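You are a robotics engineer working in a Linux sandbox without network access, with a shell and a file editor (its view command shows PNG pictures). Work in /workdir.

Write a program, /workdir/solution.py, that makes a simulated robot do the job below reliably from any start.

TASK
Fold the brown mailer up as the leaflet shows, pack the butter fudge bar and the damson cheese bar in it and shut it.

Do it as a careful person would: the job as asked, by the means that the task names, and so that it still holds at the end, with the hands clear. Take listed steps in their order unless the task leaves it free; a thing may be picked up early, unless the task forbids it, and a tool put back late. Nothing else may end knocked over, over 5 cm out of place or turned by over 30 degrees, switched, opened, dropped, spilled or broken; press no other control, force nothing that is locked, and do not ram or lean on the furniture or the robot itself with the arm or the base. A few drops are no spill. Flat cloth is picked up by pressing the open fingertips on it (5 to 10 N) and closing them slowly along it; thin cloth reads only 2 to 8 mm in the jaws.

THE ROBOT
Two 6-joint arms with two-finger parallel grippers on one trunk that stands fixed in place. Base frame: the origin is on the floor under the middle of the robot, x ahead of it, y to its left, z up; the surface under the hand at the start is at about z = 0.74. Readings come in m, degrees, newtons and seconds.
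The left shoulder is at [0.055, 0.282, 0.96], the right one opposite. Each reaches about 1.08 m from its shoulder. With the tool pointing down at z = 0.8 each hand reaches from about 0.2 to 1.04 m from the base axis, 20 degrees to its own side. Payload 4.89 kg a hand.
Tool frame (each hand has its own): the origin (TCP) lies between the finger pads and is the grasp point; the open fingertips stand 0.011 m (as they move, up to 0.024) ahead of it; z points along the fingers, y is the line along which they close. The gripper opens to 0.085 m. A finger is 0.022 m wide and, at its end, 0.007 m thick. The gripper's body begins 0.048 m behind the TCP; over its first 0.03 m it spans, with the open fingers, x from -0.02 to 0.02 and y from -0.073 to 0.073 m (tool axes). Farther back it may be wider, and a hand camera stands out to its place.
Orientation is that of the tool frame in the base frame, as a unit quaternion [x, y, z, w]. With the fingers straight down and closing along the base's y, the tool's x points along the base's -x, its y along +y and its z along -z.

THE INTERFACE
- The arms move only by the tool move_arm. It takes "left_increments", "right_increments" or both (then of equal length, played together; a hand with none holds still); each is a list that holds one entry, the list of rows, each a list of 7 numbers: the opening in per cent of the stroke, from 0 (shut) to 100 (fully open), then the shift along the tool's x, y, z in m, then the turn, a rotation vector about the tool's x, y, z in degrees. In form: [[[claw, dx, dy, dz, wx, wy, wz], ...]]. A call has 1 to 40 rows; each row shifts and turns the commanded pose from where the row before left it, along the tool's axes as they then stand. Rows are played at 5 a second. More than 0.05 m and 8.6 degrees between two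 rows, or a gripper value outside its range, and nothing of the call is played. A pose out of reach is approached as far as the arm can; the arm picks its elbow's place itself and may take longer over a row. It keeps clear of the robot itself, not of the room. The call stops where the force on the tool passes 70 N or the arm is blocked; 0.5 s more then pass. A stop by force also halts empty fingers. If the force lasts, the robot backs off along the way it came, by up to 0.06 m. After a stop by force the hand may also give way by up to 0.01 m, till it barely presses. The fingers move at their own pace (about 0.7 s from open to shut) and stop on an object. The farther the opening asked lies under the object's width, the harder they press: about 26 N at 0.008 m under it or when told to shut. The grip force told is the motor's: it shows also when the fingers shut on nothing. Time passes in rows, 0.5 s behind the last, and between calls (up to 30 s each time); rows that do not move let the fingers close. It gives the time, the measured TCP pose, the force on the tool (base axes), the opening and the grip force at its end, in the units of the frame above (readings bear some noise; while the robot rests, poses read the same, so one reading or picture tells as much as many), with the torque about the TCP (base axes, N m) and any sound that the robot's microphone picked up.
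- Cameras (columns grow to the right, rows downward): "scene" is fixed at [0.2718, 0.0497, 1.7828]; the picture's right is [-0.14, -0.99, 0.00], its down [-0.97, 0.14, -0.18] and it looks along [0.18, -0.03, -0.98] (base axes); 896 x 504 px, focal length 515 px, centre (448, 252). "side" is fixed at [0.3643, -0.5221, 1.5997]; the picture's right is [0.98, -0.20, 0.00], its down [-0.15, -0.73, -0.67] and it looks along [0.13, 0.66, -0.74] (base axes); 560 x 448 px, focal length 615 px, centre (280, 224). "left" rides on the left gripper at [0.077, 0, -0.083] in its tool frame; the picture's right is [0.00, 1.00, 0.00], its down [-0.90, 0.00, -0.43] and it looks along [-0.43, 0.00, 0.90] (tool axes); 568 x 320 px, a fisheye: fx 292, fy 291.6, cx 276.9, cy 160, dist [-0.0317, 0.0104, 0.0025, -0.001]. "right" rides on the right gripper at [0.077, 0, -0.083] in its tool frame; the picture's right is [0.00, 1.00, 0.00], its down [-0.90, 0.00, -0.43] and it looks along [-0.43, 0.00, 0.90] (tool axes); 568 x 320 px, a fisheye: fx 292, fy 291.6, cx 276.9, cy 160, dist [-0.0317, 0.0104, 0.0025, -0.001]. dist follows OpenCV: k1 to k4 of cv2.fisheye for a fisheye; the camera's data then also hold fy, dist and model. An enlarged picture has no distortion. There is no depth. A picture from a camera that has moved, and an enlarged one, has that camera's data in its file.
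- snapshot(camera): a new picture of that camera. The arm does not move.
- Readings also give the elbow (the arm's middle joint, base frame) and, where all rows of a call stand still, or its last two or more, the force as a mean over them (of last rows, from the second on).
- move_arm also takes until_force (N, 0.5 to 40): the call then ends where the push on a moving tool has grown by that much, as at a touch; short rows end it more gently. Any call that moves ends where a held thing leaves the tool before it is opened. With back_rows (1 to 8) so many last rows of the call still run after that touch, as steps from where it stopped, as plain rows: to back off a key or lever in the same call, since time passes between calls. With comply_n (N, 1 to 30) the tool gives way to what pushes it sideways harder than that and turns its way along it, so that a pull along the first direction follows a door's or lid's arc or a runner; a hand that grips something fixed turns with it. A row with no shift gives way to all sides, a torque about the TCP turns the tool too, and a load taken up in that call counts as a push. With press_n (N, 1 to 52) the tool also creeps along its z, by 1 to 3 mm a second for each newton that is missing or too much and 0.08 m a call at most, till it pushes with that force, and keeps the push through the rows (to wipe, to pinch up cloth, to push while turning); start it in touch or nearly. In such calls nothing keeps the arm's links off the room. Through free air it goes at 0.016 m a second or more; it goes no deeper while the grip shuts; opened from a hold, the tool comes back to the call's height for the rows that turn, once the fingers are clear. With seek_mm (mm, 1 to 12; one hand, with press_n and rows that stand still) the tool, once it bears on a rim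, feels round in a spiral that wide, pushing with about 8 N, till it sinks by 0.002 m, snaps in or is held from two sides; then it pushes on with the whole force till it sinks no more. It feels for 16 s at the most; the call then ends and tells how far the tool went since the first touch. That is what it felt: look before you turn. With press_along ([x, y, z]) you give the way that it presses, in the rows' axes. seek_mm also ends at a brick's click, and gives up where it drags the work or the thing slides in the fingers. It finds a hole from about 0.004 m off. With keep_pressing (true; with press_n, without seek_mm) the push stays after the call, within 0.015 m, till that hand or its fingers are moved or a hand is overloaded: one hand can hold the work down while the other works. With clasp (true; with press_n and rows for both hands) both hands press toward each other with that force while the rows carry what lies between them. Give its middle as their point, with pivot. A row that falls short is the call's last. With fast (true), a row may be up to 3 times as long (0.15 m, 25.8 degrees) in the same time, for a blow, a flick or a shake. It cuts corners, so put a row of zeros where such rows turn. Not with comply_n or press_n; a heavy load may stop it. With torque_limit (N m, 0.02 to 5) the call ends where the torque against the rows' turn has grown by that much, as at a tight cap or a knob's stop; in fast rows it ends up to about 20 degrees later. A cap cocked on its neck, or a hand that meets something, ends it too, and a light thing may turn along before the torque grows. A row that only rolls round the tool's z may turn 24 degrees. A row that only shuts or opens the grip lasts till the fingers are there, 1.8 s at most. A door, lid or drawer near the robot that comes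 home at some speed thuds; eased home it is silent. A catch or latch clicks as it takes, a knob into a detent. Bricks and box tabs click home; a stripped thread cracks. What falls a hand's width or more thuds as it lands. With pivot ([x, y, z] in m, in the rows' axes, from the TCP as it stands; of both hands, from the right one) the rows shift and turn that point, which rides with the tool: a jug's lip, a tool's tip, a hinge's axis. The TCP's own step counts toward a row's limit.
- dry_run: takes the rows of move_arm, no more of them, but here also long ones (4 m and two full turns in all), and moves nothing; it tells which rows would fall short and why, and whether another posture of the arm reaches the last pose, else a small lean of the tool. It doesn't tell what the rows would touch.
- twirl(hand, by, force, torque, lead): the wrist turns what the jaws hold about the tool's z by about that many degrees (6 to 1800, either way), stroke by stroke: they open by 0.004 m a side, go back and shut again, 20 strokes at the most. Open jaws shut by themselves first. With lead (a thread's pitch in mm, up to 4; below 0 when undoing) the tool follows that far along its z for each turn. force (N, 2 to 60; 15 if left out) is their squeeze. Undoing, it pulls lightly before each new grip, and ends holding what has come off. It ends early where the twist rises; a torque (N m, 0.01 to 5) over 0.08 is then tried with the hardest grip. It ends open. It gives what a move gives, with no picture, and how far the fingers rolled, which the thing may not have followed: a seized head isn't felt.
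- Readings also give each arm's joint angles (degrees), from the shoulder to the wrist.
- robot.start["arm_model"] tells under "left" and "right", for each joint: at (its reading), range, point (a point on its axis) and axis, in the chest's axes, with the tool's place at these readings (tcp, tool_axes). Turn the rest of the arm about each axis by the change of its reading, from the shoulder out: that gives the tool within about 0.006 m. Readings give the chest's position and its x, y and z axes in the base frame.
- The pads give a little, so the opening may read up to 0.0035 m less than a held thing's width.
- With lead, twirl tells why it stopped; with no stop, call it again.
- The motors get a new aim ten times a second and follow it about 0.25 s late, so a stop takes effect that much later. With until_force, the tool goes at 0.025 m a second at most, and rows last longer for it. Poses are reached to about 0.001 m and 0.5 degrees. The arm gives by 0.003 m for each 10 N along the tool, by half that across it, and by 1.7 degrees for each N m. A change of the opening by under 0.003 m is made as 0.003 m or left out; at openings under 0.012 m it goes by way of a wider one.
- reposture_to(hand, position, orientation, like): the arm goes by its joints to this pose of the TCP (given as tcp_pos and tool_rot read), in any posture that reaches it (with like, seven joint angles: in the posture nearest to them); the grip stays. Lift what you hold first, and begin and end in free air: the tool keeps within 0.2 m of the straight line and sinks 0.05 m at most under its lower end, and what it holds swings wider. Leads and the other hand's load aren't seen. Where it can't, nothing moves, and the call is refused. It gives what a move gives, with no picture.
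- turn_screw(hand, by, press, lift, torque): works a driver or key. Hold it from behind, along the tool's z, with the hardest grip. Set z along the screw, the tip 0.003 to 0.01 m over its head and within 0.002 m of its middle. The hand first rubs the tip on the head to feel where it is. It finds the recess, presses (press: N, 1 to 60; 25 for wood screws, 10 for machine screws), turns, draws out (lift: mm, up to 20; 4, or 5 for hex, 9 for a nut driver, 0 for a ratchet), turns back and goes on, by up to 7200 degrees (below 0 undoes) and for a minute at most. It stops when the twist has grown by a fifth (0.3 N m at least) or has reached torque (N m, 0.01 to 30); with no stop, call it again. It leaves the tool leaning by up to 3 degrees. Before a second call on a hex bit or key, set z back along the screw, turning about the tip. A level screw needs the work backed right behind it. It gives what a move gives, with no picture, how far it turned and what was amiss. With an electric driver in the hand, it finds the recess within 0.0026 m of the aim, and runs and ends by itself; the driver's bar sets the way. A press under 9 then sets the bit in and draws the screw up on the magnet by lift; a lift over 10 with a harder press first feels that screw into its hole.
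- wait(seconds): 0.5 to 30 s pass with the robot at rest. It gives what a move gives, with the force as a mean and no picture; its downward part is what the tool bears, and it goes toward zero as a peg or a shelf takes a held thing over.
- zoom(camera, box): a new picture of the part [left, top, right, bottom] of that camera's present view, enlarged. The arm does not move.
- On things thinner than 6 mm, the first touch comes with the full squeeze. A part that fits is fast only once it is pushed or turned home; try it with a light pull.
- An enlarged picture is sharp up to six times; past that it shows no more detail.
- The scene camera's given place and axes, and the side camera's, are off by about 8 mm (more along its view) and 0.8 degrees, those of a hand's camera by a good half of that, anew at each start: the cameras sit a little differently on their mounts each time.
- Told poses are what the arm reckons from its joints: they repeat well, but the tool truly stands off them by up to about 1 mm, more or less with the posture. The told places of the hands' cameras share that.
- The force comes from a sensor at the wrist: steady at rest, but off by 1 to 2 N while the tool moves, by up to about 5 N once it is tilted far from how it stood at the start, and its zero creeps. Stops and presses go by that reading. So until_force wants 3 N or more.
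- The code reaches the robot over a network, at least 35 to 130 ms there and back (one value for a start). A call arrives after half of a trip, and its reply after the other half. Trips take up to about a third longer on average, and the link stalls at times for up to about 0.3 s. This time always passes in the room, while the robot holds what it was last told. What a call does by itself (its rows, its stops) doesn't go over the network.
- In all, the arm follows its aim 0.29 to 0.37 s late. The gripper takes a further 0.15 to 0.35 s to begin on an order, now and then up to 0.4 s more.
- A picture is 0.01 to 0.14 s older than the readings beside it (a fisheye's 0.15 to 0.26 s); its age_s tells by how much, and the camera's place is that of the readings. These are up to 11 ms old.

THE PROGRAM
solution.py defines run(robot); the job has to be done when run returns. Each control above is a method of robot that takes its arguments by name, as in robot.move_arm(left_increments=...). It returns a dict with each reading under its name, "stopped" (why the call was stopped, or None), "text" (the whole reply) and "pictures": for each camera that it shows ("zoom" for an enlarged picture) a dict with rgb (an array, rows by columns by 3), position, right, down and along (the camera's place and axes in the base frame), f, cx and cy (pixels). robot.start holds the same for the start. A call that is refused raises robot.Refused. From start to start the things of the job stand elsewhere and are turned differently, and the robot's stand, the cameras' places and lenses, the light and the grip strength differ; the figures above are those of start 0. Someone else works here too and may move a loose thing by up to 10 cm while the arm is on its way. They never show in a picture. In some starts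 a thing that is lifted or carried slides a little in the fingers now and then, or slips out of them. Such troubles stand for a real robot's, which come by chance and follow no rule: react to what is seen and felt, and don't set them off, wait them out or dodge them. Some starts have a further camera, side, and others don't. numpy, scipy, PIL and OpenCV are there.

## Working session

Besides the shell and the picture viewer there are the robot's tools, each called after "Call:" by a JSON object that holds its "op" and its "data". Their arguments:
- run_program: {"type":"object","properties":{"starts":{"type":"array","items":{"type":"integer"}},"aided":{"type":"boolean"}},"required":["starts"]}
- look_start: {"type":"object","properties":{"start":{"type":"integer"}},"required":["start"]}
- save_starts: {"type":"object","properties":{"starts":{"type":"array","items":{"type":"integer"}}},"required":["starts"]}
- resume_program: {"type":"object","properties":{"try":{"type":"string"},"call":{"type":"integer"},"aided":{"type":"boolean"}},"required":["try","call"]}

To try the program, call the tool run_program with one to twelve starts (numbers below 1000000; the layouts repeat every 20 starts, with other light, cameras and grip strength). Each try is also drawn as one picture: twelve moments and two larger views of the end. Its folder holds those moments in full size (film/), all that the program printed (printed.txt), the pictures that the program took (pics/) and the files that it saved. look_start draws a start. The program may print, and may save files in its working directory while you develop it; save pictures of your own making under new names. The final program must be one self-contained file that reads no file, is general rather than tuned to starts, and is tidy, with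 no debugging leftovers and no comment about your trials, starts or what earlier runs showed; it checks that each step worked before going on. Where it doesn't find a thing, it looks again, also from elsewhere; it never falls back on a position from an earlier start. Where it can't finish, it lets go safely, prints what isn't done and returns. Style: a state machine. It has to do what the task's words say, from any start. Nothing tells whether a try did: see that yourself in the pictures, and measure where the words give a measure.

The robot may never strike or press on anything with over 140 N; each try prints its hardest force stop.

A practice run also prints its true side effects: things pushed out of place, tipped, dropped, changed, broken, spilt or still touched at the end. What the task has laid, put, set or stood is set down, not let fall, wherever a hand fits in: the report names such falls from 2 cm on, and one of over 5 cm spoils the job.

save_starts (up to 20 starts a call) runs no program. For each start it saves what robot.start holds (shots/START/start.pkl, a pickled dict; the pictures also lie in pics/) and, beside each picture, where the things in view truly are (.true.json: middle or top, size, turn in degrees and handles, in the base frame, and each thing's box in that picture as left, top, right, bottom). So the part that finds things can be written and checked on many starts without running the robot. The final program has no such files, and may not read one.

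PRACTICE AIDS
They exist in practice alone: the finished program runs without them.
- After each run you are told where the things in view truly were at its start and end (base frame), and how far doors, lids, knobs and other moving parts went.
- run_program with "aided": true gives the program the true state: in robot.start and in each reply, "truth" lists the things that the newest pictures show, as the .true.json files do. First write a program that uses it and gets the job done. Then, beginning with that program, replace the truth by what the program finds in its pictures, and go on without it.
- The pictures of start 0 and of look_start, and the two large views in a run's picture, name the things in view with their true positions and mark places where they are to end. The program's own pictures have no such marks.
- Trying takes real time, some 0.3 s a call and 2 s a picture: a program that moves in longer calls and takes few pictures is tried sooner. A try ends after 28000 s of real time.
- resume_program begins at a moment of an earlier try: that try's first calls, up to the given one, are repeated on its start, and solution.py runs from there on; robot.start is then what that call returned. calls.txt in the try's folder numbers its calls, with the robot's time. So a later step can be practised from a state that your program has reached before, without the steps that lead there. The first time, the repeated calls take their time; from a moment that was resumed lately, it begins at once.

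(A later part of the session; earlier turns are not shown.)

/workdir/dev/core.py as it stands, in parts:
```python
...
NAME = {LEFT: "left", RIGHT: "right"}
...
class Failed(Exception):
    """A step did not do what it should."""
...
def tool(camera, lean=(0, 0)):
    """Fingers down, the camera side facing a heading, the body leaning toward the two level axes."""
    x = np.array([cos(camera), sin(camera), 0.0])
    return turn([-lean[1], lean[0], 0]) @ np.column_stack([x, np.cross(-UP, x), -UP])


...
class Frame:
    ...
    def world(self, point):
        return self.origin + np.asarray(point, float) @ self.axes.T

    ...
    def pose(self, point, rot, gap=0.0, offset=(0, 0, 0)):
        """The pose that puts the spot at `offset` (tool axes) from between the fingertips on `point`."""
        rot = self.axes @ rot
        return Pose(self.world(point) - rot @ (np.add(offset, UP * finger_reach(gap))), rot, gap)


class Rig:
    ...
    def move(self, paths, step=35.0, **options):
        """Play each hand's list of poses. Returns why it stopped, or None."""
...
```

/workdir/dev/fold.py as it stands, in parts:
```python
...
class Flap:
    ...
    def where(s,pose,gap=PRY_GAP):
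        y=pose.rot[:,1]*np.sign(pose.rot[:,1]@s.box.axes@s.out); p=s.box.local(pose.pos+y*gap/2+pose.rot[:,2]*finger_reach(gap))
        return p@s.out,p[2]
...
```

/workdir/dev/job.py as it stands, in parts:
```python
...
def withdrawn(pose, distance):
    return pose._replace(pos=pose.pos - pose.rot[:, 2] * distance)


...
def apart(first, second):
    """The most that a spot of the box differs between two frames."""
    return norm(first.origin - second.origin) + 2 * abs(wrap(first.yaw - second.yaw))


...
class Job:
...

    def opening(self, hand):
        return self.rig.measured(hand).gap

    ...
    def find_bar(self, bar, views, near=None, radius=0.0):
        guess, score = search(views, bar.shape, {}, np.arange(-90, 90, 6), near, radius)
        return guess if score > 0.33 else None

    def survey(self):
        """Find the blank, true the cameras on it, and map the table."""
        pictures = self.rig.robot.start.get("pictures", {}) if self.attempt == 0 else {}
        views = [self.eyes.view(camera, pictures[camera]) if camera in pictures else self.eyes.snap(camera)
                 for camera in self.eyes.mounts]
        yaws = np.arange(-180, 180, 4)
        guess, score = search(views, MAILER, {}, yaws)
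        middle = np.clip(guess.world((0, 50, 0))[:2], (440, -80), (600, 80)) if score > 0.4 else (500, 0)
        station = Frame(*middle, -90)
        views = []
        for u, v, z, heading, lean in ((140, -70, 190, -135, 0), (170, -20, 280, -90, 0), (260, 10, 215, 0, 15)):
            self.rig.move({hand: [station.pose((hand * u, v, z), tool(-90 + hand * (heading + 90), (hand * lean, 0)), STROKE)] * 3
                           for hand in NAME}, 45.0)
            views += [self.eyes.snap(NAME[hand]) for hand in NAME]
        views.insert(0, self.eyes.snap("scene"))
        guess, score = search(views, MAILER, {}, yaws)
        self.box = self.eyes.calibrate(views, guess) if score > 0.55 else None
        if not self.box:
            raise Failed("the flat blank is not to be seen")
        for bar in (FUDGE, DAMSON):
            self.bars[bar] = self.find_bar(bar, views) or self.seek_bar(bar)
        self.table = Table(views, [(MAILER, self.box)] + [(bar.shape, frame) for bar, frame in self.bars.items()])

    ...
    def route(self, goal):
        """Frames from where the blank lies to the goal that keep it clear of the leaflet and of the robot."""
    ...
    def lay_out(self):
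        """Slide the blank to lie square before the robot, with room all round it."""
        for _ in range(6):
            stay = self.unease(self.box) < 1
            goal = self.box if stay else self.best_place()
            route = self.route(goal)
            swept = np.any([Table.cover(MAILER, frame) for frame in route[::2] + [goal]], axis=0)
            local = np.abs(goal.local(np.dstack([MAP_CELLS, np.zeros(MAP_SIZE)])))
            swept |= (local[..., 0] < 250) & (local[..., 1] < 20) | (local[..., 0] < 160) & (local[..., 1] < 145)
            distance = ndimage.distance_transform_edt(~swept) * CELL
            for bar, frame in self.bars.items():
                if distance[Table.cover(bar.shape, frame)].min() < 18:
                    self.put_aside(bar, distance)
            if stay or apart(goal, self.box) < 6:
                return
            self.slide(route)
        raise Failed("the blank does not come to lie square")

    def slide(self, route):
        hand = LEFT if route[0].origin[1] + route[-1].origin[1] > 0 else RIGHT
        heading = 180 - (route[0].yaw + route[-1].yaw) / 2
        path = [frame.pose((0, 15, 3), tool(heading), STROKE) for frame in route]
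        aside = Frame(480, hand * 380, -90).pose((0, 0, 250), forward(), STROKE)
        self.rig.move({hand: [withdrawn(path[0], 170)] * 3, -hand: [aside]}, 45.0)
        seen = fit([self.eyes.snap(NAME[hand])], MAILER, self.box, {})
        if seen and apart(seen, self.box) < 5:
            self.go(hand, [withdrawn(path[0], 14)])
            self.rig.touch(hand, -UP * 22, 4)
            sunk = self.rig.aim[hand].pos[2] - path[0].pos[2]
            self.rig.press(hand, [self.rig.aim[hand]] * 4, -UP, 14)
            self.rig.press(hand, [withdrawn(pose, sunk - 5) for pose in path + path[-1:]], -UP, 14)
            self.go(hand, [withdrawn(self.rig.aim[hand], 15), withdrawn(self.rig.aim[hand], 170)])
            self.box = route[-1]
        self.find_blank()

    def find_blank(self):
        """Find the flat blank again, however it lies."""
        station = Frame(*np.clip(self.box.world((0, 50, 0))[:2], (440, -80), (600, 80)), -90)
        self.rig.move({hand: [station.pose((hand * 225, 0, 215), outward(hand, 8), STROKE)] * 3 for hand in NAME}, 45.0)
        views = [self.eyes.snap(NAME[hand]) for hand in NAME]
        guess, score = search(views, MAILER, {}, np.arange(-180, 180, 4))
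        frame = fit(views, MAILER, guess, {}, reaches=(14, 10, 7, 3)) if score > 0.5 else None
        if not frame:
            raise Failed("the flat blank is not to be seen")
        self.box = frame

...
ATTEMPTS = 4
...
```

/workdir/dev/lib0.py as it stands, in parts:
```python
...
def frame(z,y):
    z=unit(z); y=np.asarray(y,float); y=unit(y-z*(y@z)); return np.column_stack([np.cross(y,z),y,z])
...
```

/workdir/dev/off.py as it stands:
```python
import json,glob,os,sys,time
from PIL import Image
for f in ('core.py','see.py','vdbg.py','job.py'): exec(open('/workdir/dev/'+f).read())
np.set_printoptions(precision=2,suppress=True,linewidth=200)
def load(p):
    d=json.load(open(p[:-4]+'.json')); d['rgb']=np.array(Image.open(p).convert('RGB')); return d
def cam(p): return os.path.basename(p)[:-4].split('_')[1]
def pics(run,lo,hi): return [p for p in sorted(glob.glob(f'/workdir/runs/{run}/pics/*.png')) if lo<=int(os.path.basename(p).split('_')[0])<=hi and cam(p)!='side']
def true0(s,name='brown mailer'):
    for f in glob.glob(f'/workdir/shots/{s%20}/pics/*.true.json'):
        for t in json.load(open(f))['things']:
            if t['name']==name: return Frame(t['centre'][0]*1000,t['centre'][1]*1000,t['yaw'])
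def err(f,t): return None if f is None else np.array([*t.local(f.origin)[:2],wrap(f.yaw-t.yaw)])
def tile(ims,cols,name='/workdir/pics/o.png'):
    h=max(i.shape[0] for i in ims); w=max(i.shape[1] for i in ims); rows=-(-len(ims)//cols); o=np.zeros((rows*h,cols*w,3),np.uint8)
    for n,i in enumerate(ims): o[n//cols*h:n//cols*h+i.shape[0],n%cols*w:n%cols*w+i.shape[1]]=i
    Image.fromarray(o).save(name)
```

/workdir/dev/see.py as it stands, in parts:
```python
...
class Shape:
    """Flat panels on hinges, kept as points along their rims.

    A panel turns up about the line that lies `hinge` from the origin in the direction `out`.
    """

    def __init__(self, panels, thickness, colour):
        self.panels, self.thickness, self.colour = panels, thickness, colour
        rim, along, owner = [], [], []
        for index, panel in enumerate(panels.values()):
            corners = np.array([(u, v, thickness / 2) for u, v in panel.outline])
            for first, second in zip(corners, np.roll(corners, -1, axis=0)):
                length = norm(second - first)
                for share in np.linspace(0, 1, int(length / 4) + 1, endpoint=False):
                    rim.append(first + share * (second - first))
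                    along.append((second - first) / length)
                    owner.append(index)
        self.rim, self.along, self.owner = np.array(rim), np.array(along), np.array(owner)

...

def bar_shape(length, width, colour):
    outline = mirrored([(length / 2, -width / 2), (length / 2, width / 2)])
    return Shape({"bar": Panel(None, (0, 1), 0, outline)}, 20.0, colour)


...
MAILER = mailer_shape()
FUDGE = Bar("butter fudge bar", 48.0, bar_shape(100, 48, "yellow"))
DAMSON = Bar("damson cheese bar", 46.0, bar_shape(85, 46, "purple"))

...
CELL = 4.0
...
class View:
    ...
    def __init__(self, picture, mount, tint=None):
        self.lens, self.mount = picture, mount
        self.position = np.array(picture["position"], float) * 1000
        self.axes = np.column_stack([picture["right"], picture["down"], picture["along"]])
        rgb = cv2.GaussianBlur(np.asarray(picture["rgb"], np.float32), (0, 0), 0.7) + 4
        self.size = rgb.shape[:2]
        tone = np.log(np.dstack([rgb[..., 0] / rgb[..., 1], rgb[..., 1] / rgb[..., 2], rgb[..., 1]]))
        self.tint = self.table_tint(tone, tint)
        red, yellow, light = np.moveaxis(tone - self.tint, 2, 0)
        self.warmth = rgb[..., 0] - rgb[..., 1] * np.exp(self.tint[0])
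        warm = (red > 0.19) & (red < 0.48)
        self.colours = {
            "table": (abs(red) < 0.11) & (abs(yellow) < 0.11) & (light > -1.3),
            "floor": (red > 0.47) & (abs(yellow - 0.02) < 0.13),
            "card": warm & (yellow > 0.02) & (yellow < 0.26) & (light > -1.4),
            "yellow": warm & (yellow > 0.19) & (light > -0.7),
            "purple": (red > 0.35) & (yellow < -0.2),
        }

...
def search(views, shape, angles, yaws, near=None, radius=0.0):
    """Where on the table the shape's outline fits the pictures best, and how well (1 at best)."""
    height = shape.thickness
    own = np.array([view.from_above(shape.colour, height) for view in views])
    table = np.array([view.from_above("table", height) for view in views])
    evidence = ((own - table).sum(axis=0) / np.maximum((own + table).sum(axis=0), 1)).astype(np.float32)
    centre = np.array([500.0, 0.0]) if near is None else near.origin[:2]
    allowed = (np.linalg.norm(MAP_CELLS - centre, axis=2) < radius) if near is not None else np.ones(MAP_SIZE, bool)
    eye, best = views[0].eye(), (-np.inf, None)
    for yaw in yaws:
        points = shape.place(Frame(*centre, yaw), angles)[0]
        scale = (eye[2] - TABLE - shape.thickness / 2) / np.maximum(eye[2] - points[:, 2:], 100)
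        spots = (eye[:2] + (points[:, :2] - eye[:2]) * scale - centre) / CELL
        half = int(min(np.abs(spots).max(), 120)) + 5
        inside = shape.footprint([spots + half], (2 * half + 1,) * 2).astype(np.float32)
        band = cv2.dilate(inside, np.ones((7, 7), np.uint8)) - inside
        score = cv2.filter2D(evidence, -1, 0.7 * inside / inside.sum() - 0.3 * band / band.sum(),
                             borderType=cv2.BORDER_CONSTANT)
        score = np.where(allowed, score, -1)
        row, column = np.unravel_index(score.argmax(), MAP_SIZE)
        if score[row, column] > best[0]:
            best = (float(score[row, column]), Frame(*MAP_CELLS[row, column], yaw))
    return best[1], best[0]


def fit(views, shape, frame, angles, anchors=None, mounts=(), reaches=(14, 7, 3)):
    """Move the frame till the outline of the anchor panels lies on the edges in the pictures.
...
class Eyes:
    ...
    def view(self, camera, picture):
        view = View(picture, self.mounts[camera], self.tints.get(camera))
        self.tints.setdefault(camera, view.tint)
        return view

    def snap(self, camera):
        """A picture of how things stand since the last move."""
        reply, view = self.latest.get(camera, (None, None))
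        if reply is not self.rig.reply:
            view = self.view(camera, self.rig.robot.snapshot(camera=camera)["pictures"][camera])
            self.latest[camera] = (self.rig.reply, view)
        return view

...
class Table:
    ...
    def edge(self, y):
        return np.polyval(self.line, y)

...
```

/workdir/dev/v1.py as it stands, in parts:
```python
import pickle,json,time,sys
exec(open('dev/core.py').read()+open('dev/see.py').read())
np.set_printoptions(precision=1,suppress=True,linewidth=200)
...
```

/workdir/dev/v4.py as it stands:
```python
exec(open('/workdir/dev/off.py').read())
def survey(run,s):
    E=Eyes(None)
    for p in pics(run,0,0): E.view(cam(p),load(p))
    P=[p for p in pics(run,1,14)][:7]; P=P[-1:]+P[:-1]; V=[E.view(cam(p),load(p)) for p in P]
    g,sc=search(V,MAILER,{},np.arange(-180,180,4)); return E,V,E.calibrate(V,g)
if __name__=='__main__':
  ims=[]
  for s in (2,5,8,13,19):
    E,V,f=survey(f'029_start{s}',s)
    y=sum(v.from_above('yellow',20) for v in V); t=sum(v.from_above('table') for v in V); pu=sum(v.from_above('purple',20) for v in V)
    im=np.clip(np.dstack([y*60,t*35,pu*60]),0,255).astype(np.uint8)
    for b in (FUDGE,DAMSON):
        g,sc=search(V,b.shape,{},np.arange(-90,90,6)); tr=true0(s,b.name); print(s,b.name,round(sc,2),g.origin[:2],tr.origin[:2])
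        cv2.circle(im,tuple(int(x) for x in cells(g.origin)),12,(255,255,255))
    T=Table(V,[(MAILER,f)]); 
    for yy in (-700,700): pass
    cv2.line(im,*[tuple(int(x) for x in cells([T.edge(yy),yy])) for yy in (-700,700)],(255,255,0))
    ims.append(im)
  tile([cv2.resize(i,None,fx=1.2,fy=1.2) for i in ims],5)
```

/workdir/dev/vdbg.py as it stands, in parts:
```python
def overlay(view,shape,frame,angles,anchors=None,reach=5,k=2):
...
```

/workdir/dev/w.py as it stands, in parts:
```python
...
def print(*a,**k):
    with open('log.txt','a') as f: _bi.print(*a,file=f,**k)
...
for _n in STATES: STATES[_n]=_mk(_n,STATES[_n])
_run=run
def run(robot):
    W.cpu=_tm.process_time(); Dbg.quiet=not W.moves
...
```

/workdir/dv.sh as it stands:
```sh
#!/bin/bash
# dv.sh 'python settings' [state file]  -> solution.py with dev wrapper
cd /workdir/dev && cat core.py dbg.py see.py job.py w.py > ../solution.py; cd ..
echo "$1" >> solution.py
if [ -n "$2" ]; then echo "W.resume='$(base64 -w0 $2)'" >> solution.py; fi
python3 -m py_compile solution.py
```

View /workdir/pics/o.png

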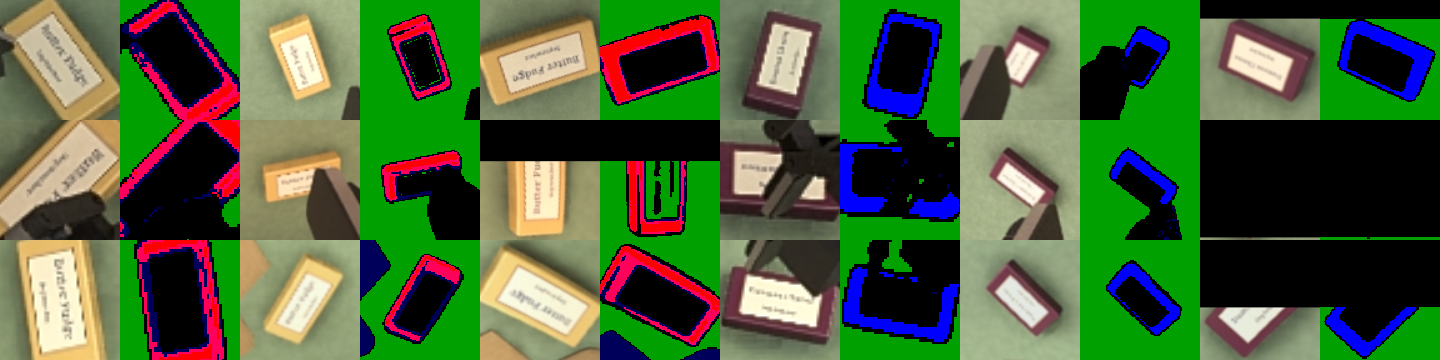

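```bash
cd /workdir && python3 - <<'EOF'
p='dev/see.py'; s=open(p).read()
old=s[s.index("        score = cv2.filter2D(evidence, -1, 0.7"):s.index("        row, column = np.unravel_index")]
new='''        filled, framed = (np.maximum(cv2.filter2D(evidence, -1, kernel / abs(kernel.sum()), borderType=cv2.BORDER_CONSTANT), 0)
                          for kernel in (inside, -band))
        score = np.where(allowed, np.sqrt(filled * framed), -1)
'''
s=s.replace(old,new); open(p,'w').write(s)
EOF
python3 dev/v4.py; ls runs/029_start2/pics | grep png | sed -n 12,22p | tr '\n' ' '; cat dev/v1.py | head -30
```

```text
2 butter fudge bar 0.51 [568. 188.] [570. 188.]
2 damson cheese bar 0.54 [ 628. -380.] [ 634. -382.]
5 butter fudge bar 0.48 [728. 368.] [734. 370.]
5 damson cheese bar 0.5 [ 728. -192.] [ 732. -195.]
8 butter fudge bar 0.39 [1004.   36.] [773. 239.]
8 damson cheese bar 0.56 [ 716. -440.] [ 721. -452.]
13 butter fudge bar 0.49 [528. 220.] [530. 222.]
13 damson cheese bar 0.5 [ 508. -340.] [ 513. -349.]
19 butter fudge bar 0.52 [580. 272.] [581. 275.]
19 damson cheese bar 0.53 [ 680. -332.] [ 684. -334.]
014_right.png 016_right.png 018_right.png 021_right.png 033_right.png 036_right.png 046_left.png 047_right.png 049_right.png 060_left.png 061_right.png import pickle,json,time,sys
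exec(open('dev/core.py').read()+open('dev/see.py').read())
np.set_printoptions(precision=1,suppress=True,linewidth=200)
for s in range(20):
    S=pickle.load(open(f'shots/{s}/start.pkl','rb')); T={t['name']:t for c in('scene','left','right','side') for t in json.load(open(f'shots/{s}/pics/000_{c}.true.json'))['things']}
    t0=time.process_time()
    M={c:np.zeros(6) for c in('scene','left','right')}; V=[View(S['pictures'][c],M[c]) for c in M]
    f,sc=search(V,MAILER,{},np.arange(-180,180,4)); t=T['brown mailer']; t1=time.process_time()
    err=lambda f,t,m=1:np.r_[f.origin[:2]-np.array(t['centre'][:2])*1000,wrap(m*(f.yaw-t['yaw']))/m] if f else None
    g=fit(V,MAILER,f,{},mounts=[(M['scene'],8,.6),(M['left'],3,.35),(M['right'],3,.35)],reaches=(18,12,7,3))
    o=f'{s} {sc:.2f} {err(f,t)} {err(g,t)} {t1-t0:.1f}s {time.process_time()-t1:.1f}s'
    for b in(FUDGE,DAMSON):
        f,sc=search(V,b.shape,{},np.arange(-90,90,6)); g=fit(V,b.shape,f,{}); o+=f' | {sc:.2f} {err(g,T[b.name],2)}'
    print(o)
```

```bash
cd /workdir && python3 - <<'EOF'
p='dev/see.py'; s=open(p).read()
s=s.replace('''    def __init__(self, panels, thickness, colour):
        self.panels, self.thickness, self.colour = panels, thickness, colour''','''    def __init__(self, panels, thickness, colour, border=np.inf):
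        self.panels, self.thickness, self.colour, self.border = panels, thickness, colour, border''')
s=s.replace('''lies `hinge` from the origin in the direction `out`.
''','''lies `hinge` from the origin in the direction `out`.
    The colour shows within `border` of the outline.
''')
s=s.replace("20.0, colour)","20.0, colour, border=9.0)")
s=s.replace('''        band = cv2.dilate(inside, np.ones((7, 7), np.uint8)) - inside
''','''        band = cv2.dilate(inside, np.ones((7, 7), np.uint8)) - inside
        inside *= ndimage.distance_transform_edt(inside) * CELL < shape.border
''')
s=s.replace("np.maximum((own + table).sum(axis=0), 1)).astype","np.maximum((own + table).sum(axis=0), min(len(views), 2))).astype")
s=s.replace('''(abs(yellow) < 0.11) & (light > -1.3),''','''(abs(yellow) < 0.11) & (light > -1.3) & (rgb[..., 0] < 245),''')
open(p,'w').write(s)
EOF
python3 dev/v4.py; cat > dev/v6.py <<'EOF'
exec(open('/workdir/dev/v4.py').read().split("if __name__")[0])
E,V,f=survey('029_start2',2); tr=true0(2,DAMSON.name); ims=[]
for p in pics('029_start2',14,21):
    v=E.view(cam(p),load(p)); g=fit([v],DAMSON.shape,tr,{},reaches=(24,12,6,3)); im,r=overlay(v,DAMSON.shape,g or tr,{},k=1); ims.append(im); print(p[-13:],err(g,tr),len(r),np.mean(abs(r)<1.5))
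tile(ims,2)
EOF
python3 dev/v6.py; python3 dev/v1.py | cut -c1-130
```

```text
2 butter fudge bar 0.66 [568. 188.] [570. 188.]
2 damson cheese bar 0.65 [ 628. -380.] [ 634. -382.]
5 butter fudge bar 0.57 [728. 368.] [734. 370.]
5 damson cheese bar 0.55 [ 732. -192.] [ 732. -195.]
8 butter fudge bar 0.58 [768. 240.] [773. 239.]
8 damson cheese bar 0.58 [ 720. -444.] [ 721. -452.]
13 butter fudge bar 0.57 [528. 224.] [530. 222.]
13 damson cheese bar 0.5 [ 512. -344.] [ 513. -349.]
19 butter fudge bar 0.64 [580. 272.] [581. 275.]
19 damson cheese bar 0.58 [ 680. -332.] [ 684. -334.]
014_right.png [ 0.56 -0.47 -0.78] 64 0.828125
016_right.png None 58 0.46551724137931033
018_right.png [ 0.68 -0.11 -0.55] 62 0.8064516129032258
021_right.png [ 0.68 -0.71 -0.86] 66 0.8181818181818182
0 0.58 [-5. -9. -1.] [-0.4 -3.5 -0.5] 1.1s 0.7s | 0.60 [ 0.5 -4.   0.1] | 0.52 [ 1.7 -8.3  0.2]
1 0.82 [ 1. -5.  1.] [-2.1  0.2 -0. ] 1.1s 0.8s | 0.69 [-0.   1.5 -0.2] | 0.61 [-4.5 -4.3 -0.2]
2 0.61 [ 1. -2.  2.] [1.6 2.  0.2] 1.1s 0.7s | 0.65 [ 0.4  3.2 -0.3] | 0.65 [ 1.9  0.7 -0.2]
3 0.78 [ 0. -3. -2.] [-2.4 -2.3 -0.9] 1.1s 0.8s | 0.54 [ 1.1 -0.4 -1.1] | 0.69 [-4.7 -2.2  0. ]
4 0.79 [0. 4. 1.] [-3.5 -0.9  0. ] 1.1s 1.0s | 0.53 [-0.3  0.1 -0.9] | 0.71 [-3.6 -5.1 -0.2]
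5 0.87 [ 2.  1. -1.] [3.5 0.3 0.5] 1.1s 0.7s | 0.65 [ 3.1  1.5 -0.4] | 0.62 [ 5.5 -3.2  0.1]
6 0.63 [22.  3.  2.] [-2.3 -0.1 -0. ] 1.1s 1.0s | 0.53 [-2.8  1.3 -0.2] | 0.63 [1.  0.3 0. ]
7 0.76 [-4. -1. -1.] [-0.8 -0.4  0.1] 1.0s 0.7s | 0.65 [-0.7  0.1 -0.5] | 0.68 [ 1.  -3.7 -0.6]
8 0.85 [-2.  0.  0.] [-1.7 -1.   0.3] 1.0s 0.7s | 0.51 [-0.3  0.1  0.3] | 0.68 [-0.2 -2.4  0.3]
9 0.58 [23. 17. -1.] [-2.  -5.  -0.4] 1.0s 0.7s | 0.65 [-1.3 -3.3 -0.4] | 0.37 [-1.8 -7.5 -5. ]
10 0.71 [-2.  4. -1.] [-1.4  0.7  0. ] 1.0s 0.7s | 0.58 [-0.6  1.6 -0. ] | 0.64 [-1.  -0.1 -1.1]
11 0.72 [17.  4.  1.] [-0.3 -1.2  0.2] 1.0s 0.8s | 0.43 [-1.   0.2 -0.3] | 0.69 [ 1.2 -4.  -0.7]
12 0.80 [2. 5. 2.] [-1.8  2.   0.4] 1.1s 0.8s | 0.43 [-1.9  3.6 -1.8] | 0.72 [-1.1  1.   0.7]
13 0.54 [ 3. -6.  3.] [1.5 0.5 0.5] 1.1s 0.8s | 0.61 [1.4 1.4 0.1] | 0.64 [ 2.1 -0.4 -0.5]
14 0.73 [ 0.  3. -2.] [-4.4  5.2 -0.4] 1.2s 0.8s | 0.44 [-2.6  7.3 -0.4] | 0.66 [-2.5  4.3 -0.3]
15 0.67 [ 8. -5.  1.] [-2.3 -0.6  0.3] 1.1s 0.9s | 0.64 [-1.1  0.3  0.3] | 0.33 [-2.7 -9.3 -0.6]
16 0.76 [-2.  5. -1.] [ 1.3 -1.2  0.2] 1.1s 0.7s | 0.59 [ 2.   2.1 -0.3] | 0.64 [ 4.1 -1.9  0. ]
17 0.82 [-2. -2.  1.] [ 0.  -3.5 -0.6] 1.1s 0.7s | 0.53 [ 0.1 -2.9  0.2] | 0.69 [ 0.3 -6.3 -0.1]
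18 0.76 [5. 4. 0.] [-2.   2.8 -0.3] 1.2s 0.7s | 0.60 [-0.3  3.3  0.2] | 0.71 None
19 0.54 [ 2. -4.  0.] [ 3.  -2.2 -0.5] 1.1s 0.8s | 0.59 [ 4.5 -1.2  0.2] | 0.63 [ 4.4 -5.4 -0.7]
```

View /workdir/pics/o.png

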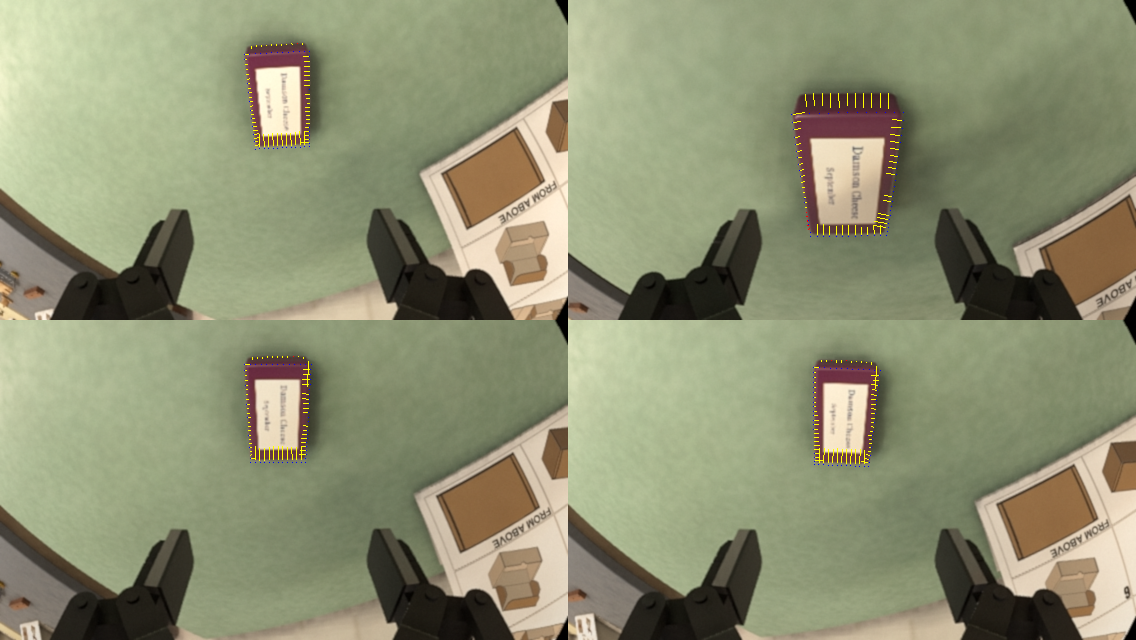

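```bash
cd /workdir && python3 - <<'EOF'
import json,glob,collections
S=collections.defaultdict(set)
for f in glob.glob('shots/*/pics/*.true.json'):
    for t in json.load(open(f))['things']:
        if t['name'] in('butter fudge bar','damson cheese bar','brown mailer'): S[t['name']].add((tuple(t['size']),tuple(t['foot_top_z'])))
print(dict(S))
p='dev/see.py'; s=open(p).read()
s=s.replace('bar_shape(100, 48, "yellow")','bar_shape(98, 46.5, "yellow")').replace('bar_shape(85, 46, "purple")','bar_shape(83, 44.5, "purple")')
s=s.replace('''def bar_shape(length, width, colour):
''','''def bar_shape(length, width, colour):
    """A bar as it shows: its rounded edges make it look a little smaller than it is."""
''')
open(p,'w').write(s)
p='dev/job.py'; s=open(p).read()
old=s[s.index("    def slide(self, route):"):s.index("    def find_blank(self):")]
new='''    def slide(self, route):
        """Drag the blank along the route, each hand pressing on the panel that lies farthest to its side."""
        spots = np.array([(*np.mean(panel.outline, axis=0), 0.0) for panel in MAILER.panels.values()])
        track = np.array([frame.world(spots) for frame in route])
        firm = (track[..., 0] > np.maximum(self.table.edge(track[..., 1]) + 25, 300)).all(axis=0)
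        rot = tool(180 - (route[0].yaw + route[-1].yaw) / 2)
        paths = {}
        for hand in NAME:
            spot = spots[np.where(firm, (-hand * track[..., 1]).min(axis=0), -np.inf).argmax()]
            paths[hand] = [frame.pose(spot, rot) for frame in route]
        self.go_both({hand: [withdrawn(path[0], 170)] * 3 for hand, path in paths.items()})
        seen = fit([self.eyes.snap(NAME[hand]) for hand in NAME], MAILER, self.box, {})
        if seen and apart(seen, self.box) < 6:
            self.go_both({hand: [withdrawn(path[0], height) for height in (14, 7, 3, 0)] for hand, path in paths.items()})
            self.go_both({hand: path + path[-1:] for hand, path in paths.items()})
            self.go_both({hand: [withdrawn(path[-1], height) for height in (10, 100)] for hand, path in paths.items()})
            self.box = route[-1]
        self.find_blank()

'''
s=s.replace(old,new)
s=s.replace('''    def opening(self, hand):''','''    def go_both(self, paths):
        stop = self.rig.move(paths, 45.0)
        if stop:
            raise Failed(f"the hands were stopped: {stop}")

    def opening(self, hand):''')
s=s.replace("            self.slide(route)\n","            self.slide([frame for frame in route if abs(frame.yaw - self.box.yaw) < 65])\n")
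s=s.replace('''        for _ in range(6):
            stay''','''        for _ in range(7):
            stay''')
s=s.replace("if score > 0.4 else (500, 0)","if score > 0.35 else (500, 0)").replace("if score > 0.55 else None","if score > 0.4 else None").replace("reaches=(14, 10, 7, 3)) if score > 0.5 else None","reaches=(18, 12, 7, 3)) if score > 0.35 else None")
s=s.replace("return guess if score > 0.33 else None","return guess if score > 0.4 else None")
open(p,'w').write(s)
p='dev/w.py'; s=open(p).read()
s=s.replace("_run=run\n","_run=run; ATTEMPTS=2\n")
open(p,'w').write(s)
EOF
python3 dev/v6.py; ./dv.sh "W.moves=True"
```

```text
{'brown mailer': {((0.186, 0.118, 0.003), (0.74, 0.743))}, 'butter fudge bar': {((0.1, 0.048, 0.02), (0.74, 0.76))}, 'damson cheese bar': {((0.085, 0.046, 0.02), (0.74, 0.76))}}
014_right.png [-0.54 -0.58 -0.59] 64 0.984375
016_right.png [ 0.32 -0.42 -0.48] 60 1.0
018_right.png [-0.41 -0.4  -0.53] 64 0.984375
021_right.png [-0.5  -0.78 -0.49] 62 0.9838709677419355
```

Call:
{"op": "run_program", "data": {"starts": [2,8,13,6], "aided": true}}

```text
start 2: the program ran to its end; ended at 112 s after 66 calls; force stops 2, the hardest at 145 N; side effects: none; picture: runs/030_start2/film.png
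truly, at the start (base frame, m): brown mailer middle [0.499, -0.126, 0.741], turned 66.0 degrees; butter fudge bar middle [0.57, 0.188, 0.75], turned -156.0 degrees; brown mailer inside top [0.495, -0.125, 0.743], turned 66.0 degrees; damson cheese bar middle [0.634, -0.382, 0.75], turned -32.0 degrees; brown mailer left front ear middle [0.535, -0.27, 0.741], turned to -0.0 degrees (shut 90.0, open 0.0); brown mailer left inner wall middle [0.418, -0.309, 0.741], turned to 0.0 degrees (shut 90.0, open 0.0); brown mailer left wall top middle [0.433, -0.276, 0.741], turned to 0.0 degrees (shut 90.0, open 0.0); brown mailer front wall middle [0.583, -0.164, 0.741], turned to 0.0 degrees (shut 90.0, open 0.0); brown mailer right inner wall middle [0.58, 0.057, 0.741], turned to 0.0 degrees (shut 90.0, open 0.0); brown mailer left outer wall middle [0.448, -0.242, 0.741], turned to -0.0 degrees (shut 90.0, open 0.0); brown mailer right wall top middle [0.566, 0.023, 0.741], turned to 0.0 degrees (shut 90.0, open 0.0); brown mailer right outer wall middle [0.551, -0.01, 0.741], turned to -0.0 degrees (shut 90.0, open 0.0); brown mailer right back ear middle [0.463, 0.017, 0.741], turned to 0.0 degrees (shut 90.0, open 0.0); brown mailer right lid wing middle [0.375, 0.046, 0.741], turned to 0.0 degrees (shut 90.0, open 0.0); brown mailer right front ear middle [0.63, -0.057, 0.741], turned to -0.0 degrees (shut 90.0, open 0.0); leaflet middle [0.885, -0.096, 0.873], turned -88.0 degrees
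truly, at the end (base frame, m): brown mailer middle [0.439, -0.085, 0.742], turned 29.0 degrees; butter fudge bar middle [0.573, 0.308, 0.75], turned -157.0 degrees; brown mailer inside top [0.437, -0.081, 0.743], turned 29.0 degrees; damson cheese bar middle [0.634, -0.382, 0.75], turned -32.0 degrees; brown mailer front wall middle [0.483, -0.166, 0.741], turned to 0.0 degrees (shut 90.0, open 0.0); brown mailer tuck flap middle [0.308, 0.152, 0.742], turned to -0.0 degrees (shut 90.0, open 0.0); brown mailer lid middle [0.35, 0.076, 0.742], turned to 0.0 degrees (shut 90.0, open 0.0); brown mailer left front ear middle [0.381, -0.221, 0.742], turned to 0.1 degrees (shut 90.0, open 0.0); brown mailer right front ear middle [0.584, -0.109, 0.742], turned to 0.0 degrees (shut 90.0, open 0.0); brown mailer right lid wing middle [0.444, 0.128, 0.742], turned to 0.1 degrees (shut 90.0, open 0.0); brown mailer left lid wing middle [0.256, 0.025, 0.742], turned to 0.2 degrees (shut 90.0, open 0.0); brown mailer left outer wall middle [0.327, -0.146, 0.742], turned to 0.0 degrees (shut 90.0, open 0.0); brown mailer right outer wall middle [0.55, -0.024, 0.742], turned to 0.0 degrees (shut 90.0, open 0.0); brown mailer back wall middle [0.394, -0.004, 0.742], turned to -0.0 degrees (shut 90.0, open 0.0); brown mailer left wall top middle [0.295, -0.164, 0.742], turned to 0.2 degrees (shut 90.0, open 0.0); brown mailer right wall top middle [0.582, -0.006, 0.742], turned to -0.1 degrees (shut 90.0, open 0.0)
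truly, parts that move: brown mailer left front ear turns from 90 (shut) to 0 (open) degrees: -0 at the start, -0 to 0.1 on the way, 0.1 at the end; brown mailer left inner wall turns from 90 (shut) to 0 (open) degrees: 0 at the start, 0 to 0.1 on the way, 0.1 at the end; brown mailer left wall top turns from 90 (shut) to 0 (open) degrees: 0 at the start, 0 to 0.3 on the way, 0.2 at the end; brown mailer front wall turns from 90 (shut) to 0 (open) degrees: 0 at the start, 0 to 0.1 on the way, 0 at the end; brown mailer right inner wall turns from 90 (shut) to 0 (open) degrees: 0 at the start, 0 to 0.1 on the way, 0.1 at the end; brown mailer left outer wall turns from 90 (shut) to 0 (open) degrees: -0 at the start, -0 to -0 on the way, 0 at the end; brown mailer right wall top turns from 90 (shut) to 0 (open) degrees: 0 at the start, -0.1 to 0 on the way, -0.1 at the end; brown mailer right outer wall turns from 90 (shut) to 0 (open) degrees: -0 at the start, -0 to -0 on the way, 0 at the end

start 8: the program ran to its end; ended at 370 s after 188 calls; force stops 0; side effects: none; picture: runs/030_start8/film.png
truly, at the start (base frame, m): brown mailer middle [0.662, -0.16, 0.741], turned 0.0 degrees; butter fudge bar middle [0.773, 0.239, 0.75], turned 101.0 degrees; brown mailer inside top [0.662, -0.156, 0.743], turned 0.0 degrees; damson cheese bar middle [0.721, -0.452, 0.75], turned -132.0 degrees; brown mailer tuck flap middle [0.66, 0.111, 0.741], turned to -0.0 degrees (shut 90.0, open 0.0); brown mailer lid middle [0.661, 0.024, 0.741], turned to -0.0 degrees (shut 90.0, open 0.0); brown mailer left lid wing middle [0.554, 0.024, 0.741], turned to 0.0 degrees (shut 90.0, open 0.0); brown mailer right lid wing middle [0.767, 0.025, 0.741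], turned to 0.0 degrees (shut 90.0, open 0.0); brown mailer back wall middle [0.661, -0.067, 0.741], turned to -0.0 degrees (shut 90.0, open 0.0); brown mailer left back ear middle [0.545, -0.069, 0.741], turned to 0.0 degrees (shut 90.0, open 0.0); brown mailer right back ear middle [0.777, -0.068, 0.741], turned to 0.0 degrees (shut 90.0, open 0.0); brown mailer left front ear middle [0.546, -0.252, 0.741], turned to -0.0 degrees (shut 90.0, open 0.0); brown mailer front wall middle [0.662, -0.252, 0.741], turned to 0.0 degrees (shut 90.0, open 0.0); brown mailer left outer wall middle [0.535, -0.16, 0.741], turned to -0.0 degrees (shut 90.0, open 0.0); brown mailer right outer wall middle [0.789, -0.159, 0.741], turned to -0.0 degrees (shut 90.0, open 0.0); brown mailer left wall top middle [0.498, -0.161, 0.741], turned to 0.0 degrees (shut 90.0, open 0.0)
truly, at the end (base frame, m): brown mailer middle [0.485, -0.039, 0.741], turned -87.0 degrees; butter fudge bar middle [0.773, 0.239, 0.75], turned 101.0 degrees; brown mailer inside top [0.489, -0.038, 0.743], turned -87.0 degrees; damson cheese bar middle [0.721, -0.452, 0.75], turned -132.0 degrees; brown mailer right lid wing middle [0.561, -0.141, 0.866], turned to 0.1 degrees (shut 90.0, open 0.0); brown mailer right front ear middle [0.454, -0.134, 0.776], turned to 82.2 degrees (shut 90.0, open 0.0); brown mailer right back ear middle [0.526, -0.129, 0.776], turned to 84.0 degrees (shut 90.0, open 0.0); brown mailer lid middle [0.555, -0.035, 0.865], turned to 0.7 degrees (shut 90.0, open 0.0); brown mailer front wall middle [0.423, -0.042, 0.775], turned to 84.3 degrees (shut 90.0, open 0.0); brown mailer right outer wall middle [0.492, -0.165, 0.742], turned to 0.0 degrees (shut 90.0, open 0.0); brown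 mailer tuck flap middle [0.562, -0.034, 0.952], turned to 2.2 degrees (shut 90.0, open 0.0); brown mailer back wall middle [0.547, -0.035, 0.775], turned to 84.3 degrees (shut 90.0, open 0.0); brown mailer right wall top middle [0.494, -0.202, 0.742], turned to -0.3 degrees (shut 90.0, open 0.0); brown mailer left inner wall middle [0.475, 0.13, 0.816], turned to 16.4 degrees (shut 90.0, open 0.0); brown mailer right inner wall middle [0.496, -0.238, 0.742], turned to 0.3 degrees (shut 90.0, open 0.0); brown mailer left front ear middle [0.443, 0.052, 0.776], turned to 83.4 degrees (shut 90.0, open 0.0)
truly, parts that move: brown mailer tuck flap turns from 90 (shut) to 0 (open) degrees: -0 at the start, -43.3 to 69.9 on the way, 2.2 at the end; brown mailer lid turns from 90 (shut) to 0 (open) degrees: -0 at the start, -0 to 4.8 on the way, 0.7 at the end; brown mailer left lid wing turns from 90 (shut) to 0 (open) degrees: 0 at the start, 0 to 0.3 on the way, 0.2 at the end; brown mailer right lid wing turns from 90 (shut) to 0 (open) degrees: 0 at the start, 0 to 0.1 on the way, 0.1 at the end; brown mailer back wall turns from 90 (shut) to 0 (open) degrees: -0 at the start, -0 to 159.9 on the way, 84.3 at the end; brown mailer left back ear turns from 90 (shut) to 0 (open) degrees: 0 at the start, -64.1 to 157.5 on the way, 85.8 at the end; brown mailer right back ear turns from 90 (shut) to 0 (open) degrees: 0 at the start, -64.1 to 159.2 on the way, 84 at the end; brown mailer left front ear turns from 90 (shut) to 0 (open) degrees: -0 at the start, -70.5 to 158 on the way, 83.4 at the end

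start 13: the program ran to its end; ended at 55 s after 34 calls; force stops 2, the hardest at 92 N; side effects: none; picture: runs/030_start13/film.png
truly, at the start (base frame, m): brown mailer middle [0.381, -0.046, 0.741], turned -59.0 degrees; butter fudge bar middle [0.53, 0.222, 0.75], turned 154.0 degrees; brown mailer inside top [0.385, -0.044, 0.743], turned -59.0 degrees; damson cheese bar middle [0.513, -0.349, 0.75], turned -139.0 degrees; brown mailer right inner wall middle [0.486, -0.217, 0.741], turned to 0.0 degrees (shut 90.0, open 0.0); brown mailer left lid wing middle [0.483, 0.141, 0.741], turned to 0.0 degrees (shut 90.0, open 0.0); brown mailer tuck flap middle [0.612, 0.095, 0.741], turned to -0.0 degrees (shut 90.0, open 0.0); brown mailer lid middle [0.538, 0.05, 0.741], turned to -0.0 degrees (shut 90.0, open 0.0); brown mailer right wall top middle [0.467, -0.186, 0.741], turned to 0.0 degrees (shut 90.0, open 0.0); brown mailer left back ear middle [0.399, 0.101, 0.741], turned to 0.0 degrees (shut 90.0, open 0.0); brown mailer right outer wall middle [0.448, -0.154, 0.741], turned to -0.0 degrees (shut 90.0, open 0.0); brown mailer back wall middle [0.461, 0.002, 0.741], turned to -0.0 degrees (shut 90.0, open 0.0); leaflet middle [0.802, 0.044, 0.873], turned -76.0 degrees; brown mailer right back ear middle [0.52, -0.098, 0.741], turned to 0.0 degrees (shut 90.0, open 0.0); brown mailer right lid wing middle [0.594, -0.041, 0.741], turned to 0.0 degrees (shut 90.0, open 0.0); brown mailer right front ear middle [0.364, -0.193, 0.741], turned to -0.0 degrees (shut 90.0, open 0.0)
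truly, at the end (base frame, m): brown mailer middle [0.376, -0.047, 0.742], turned -64.0 degrees; butter fudge bar middle [0.53, 0.222, 0.75], turned 154.0 degrees; brown mailer inside top [0.38, -0.045, 0.743], turned -64.0 degrees; damson cheese bar middle [0.513, -0.349, 0.75], turned -139.0 degrees; brown mailer left wall top middle [0.304, 0.1, 0.742], turned to 0.0 degrees (shut 90.0, open 0.0); brown mailer right inner wall middle [0.465, -0.226, 0.741], turned to 0.1 degrees (shut 90.0, open 0.0); brown mailer left inner wall middle [0.288, 0.133, 0.742], turned to 0.1 degrees (shut 90.0, open 0.0); brown mailer left outer wall middle [0.32, 0.067, 0.742], turned to -0.0 degrees (shut 90.0, open 0.0); brown mailer right wall top middle [0.449, -0.194, 0.742], turned to -0.1 degrees (shut 90.0, open 0.0); brown mailer left back ear middle [0.407, 0.098, 0.742], turned to 0.0 degrees (shut 90.0, open 0.0); brown mailer right outer wall middle [0.432, -0.161, 0.742], turned to 0.0 degrees (shut 90.0, open 0.0); brown mailer left front ear middle [0.243, 0.017, 0.742], turned to 0.0 degrees (shut 90.0, open 0.0); brown mailer right front ear middle [0.346, -0.191, 0.742], turned to 0.0 degrees (shut 90.0, open 0.0); brown mailer right back ear middle [0.509, -0.111, 0.742], turned to 0.0 degrees (shut 90.0, open 0.0); brown mailer left lid wing middle [0.494, 0.131, 0.742], turned to 0.1 degrees (shut 90.0, open 0.0); brown mailer back wall middle [0.459, -0.006, 0.742], turned to -0.0 degrees (shut 90.0, open 0.0)
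truly, parts that move: brown mailer right inner wall turns from 90 (shut) to 0 (open) degrees: 0 at the start, 0 to 0.1 on the way, 0.1 at the end; brown mailer left lid wing turns from 90 (shut) to 0 (open) degrees: 0 at the start, 0 to 0.1 on the way, 0.1 at the end; brown mailer tuck flap turns from 90 (shut) to 0 (open) degrees: -0 at the start, -0 to -0 on the way, -0 at the end; brown mailer lid turns from 90 (shut) to 0 (open) degrees: -0 at the start, -0 to -0 on the way, 0 at the end; brown mailer right wall top turns from 90 (shut) to 0 (open) degrees: 0 at the start, -0.1 to 0 on the way, -0.1 at the end; brown mailer left back ear turns from 90 (shut) to 0 (open) degrees: 0 at the start, 0 to 0 on the way, 0 at the end; brown mailer right outer wall turns from 90 (shut) to 0 (open) degrees: -0 at the start, -0 to -0 on the way, 0 at the end; brown mailer back wall turns from 90 (shut) to 0 (open) degrees: -0 at the start, -0 to -0 on the way, -0 at the end

start 6: the program ran to its end; ended at 390 s after 198 calls; force stops 1, the hardest at 70 N; side effects: none; picture: runs/030_start6/film.png
truly, at the start (base frame, m): brown mailer middle [0.554, -0.071, 0.741], turned -118.0 degrees; butter fudge bar middle [0.709, 0.405, 0.75], turned -54.0 degrees; brown mailer inside top [0.557, -0.073, 0.743], turned -118.0 degrees; damson cheese bar middle [0.829, -0.315, 0.75], turned -175.0 degrees; brown mailer right lid wing middle [0.665, -0.252, 0.741], turned to 0.0 degrees (shut 90.0, open 0.0); brown mailer right back ear middle [0.579, -0.217, 0.741], turned to 0.0 degrees (shut 90.0, open 0.0); brown mailer left inner wall middle [0.648, 0.105, 0.741], turned to 0.0 degrees (shut 90.0, open 0.0); brown mailer tuck flap middle [0.793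, -0.199, 0.741], turned to -0.0 degrees (shut 90.0, open 0.0); brown mailer lid middle [0.716, -0.158, 0.741], turned to -0.0 degrees (shut 90.0, open 0.0); brown mailer left wall top middle [0.631, 0.073, 0.741], turned to 0.0 degrees (shut 90.0, open 0.0); brown mailer right inner wall middle [0.459, -0.248, 0.741], turned to 0.0 degrees (shut 90.0, open 0.0); brown mailer right wall top middle [0.477, -0.216, 0.741], turned to -0.0 degrees (shut 90.0, open 0.0); brown mailer left outer wall middle [0.614, 0.041, 0.741], turned to -0.0 degrees (shut 90.0, open 0.0); brown mailer right outer wall middle [0.494, -0.183, 0.741], turned to -0.0 degrees (shut 90.0, open 0.0); brown mailer left front ear middle [0.528, 0.074, 0.741], turned to -0.0 degrees (shut 90.0, open 0.0); brown mailer back wall middle [0.636, -0.115, 0.741], turned to -0.0 degrees (shut 90.0, open 0.0)
truly, at the end (base frame, m): brown mailer middle [0.526, -0.035, 0.741], turned -97.0 degrees; butter fudge bar middle [0.709, 0.405, 0.75], turned -54.0 degrees; brown mailer inside top [0.53, -0.036, 0.743], turned -97.0 degrees; damson cheese bar middle [0.829, -0.315, 0.75], turned -175.0 degrees; brown mailer right lid wing middle [0.586, -0.15, 0.866], turned to 0.1 degrees (shut 90.0, open 0.0); brown mailer right front ear middle [0.48, -0.122, 0.776], turned to 85.3 degrees (shut 90.0, open 0.0); brown mailer right back ear middle [0.552, -0.131, 0.776], turned to 84.5 degrees (shut 90.0, open 0.0); brown mailer lid middle [0.598, -0.044, 0.865], turned to 1.0 degrees (shut 90.0, open 0.0); brown mailer front wall middle [0.464, -0.028, 0.775], turned to 84.2 degrees (shut 90.0, open 0.0); brown mailer right outer wall middle [0.512, -0.161, 0.742], turned to 0.0 degrees (shut 90.0, open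 0.0); brown mailer back wall middle [0.589, -0.042, 0.775], turned to 83.4 degrees (shut 90.0, open 0.0); brown mailer tuck flap middle [0.606, -0.044, 0.952], turned to 1.4 degrees (shut 90.0, open 0.0); brown mailer right wall top middle [0.507, -0.198, 0.742], turned to -0.3 degrees (shut 90.0, open 0.0); brown mailer left inner wall middle [0.546, 0.131, 0.816], turned to 20.3 degrees (shut 90.0, open 0.0); brown mailer right inner wall middle [0.503, -0.234, 0.742], turned to 0.3 degrees (shut 90.0, open 0.0); brown mailer left front ear middle [0.501, 0.062, 0.776], turned to 82.9 degrees (shut 90.0, open 0.0)
truly, parts that move: brown mailer right lid wing turns from 90 (shut) to 0 (open) degrees: 0 at the start, 0 to 0.1 on the way, 0.1 at the end; brown mailer right back ear turns from 90 (shut) to 0 (open) degrees: 0 at the start, -60.2 to 160 on the way, 84.5 at the end; brown mailer left inner wall turns from 90 (shut) to 0 (open) degrees: 0 at the start, 0 to 42.6 on the way, 20.3 at the end; brown mailer tuck flap turns from 90 (shut) to 0 (open) degrees: -0 at the start, -42.4 to 69.6 on the way, 1.4 at the end; brown mailer lid turns from 90 (shut) to 0 (open) degrees: -0 at the start, -0 to 4.5 on the way, 1 at the end; brown mailer left wall top turns from 90 (shut) to 0 (open) degrees: 0 at the start, -0.4 to 13.3 on the way, 1 at the end; brown mailer right inner wall turns from 90 (shut) to 0 (open) degrees: 0 at the start, 0 to 0.4 on the way, 0.3 at the end; brown mailer right wall top turns from 90 (shut) to 0 (open) degrees: -0 at the start, -0.3 to 0.6 on the way, -0.3 at the end
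```

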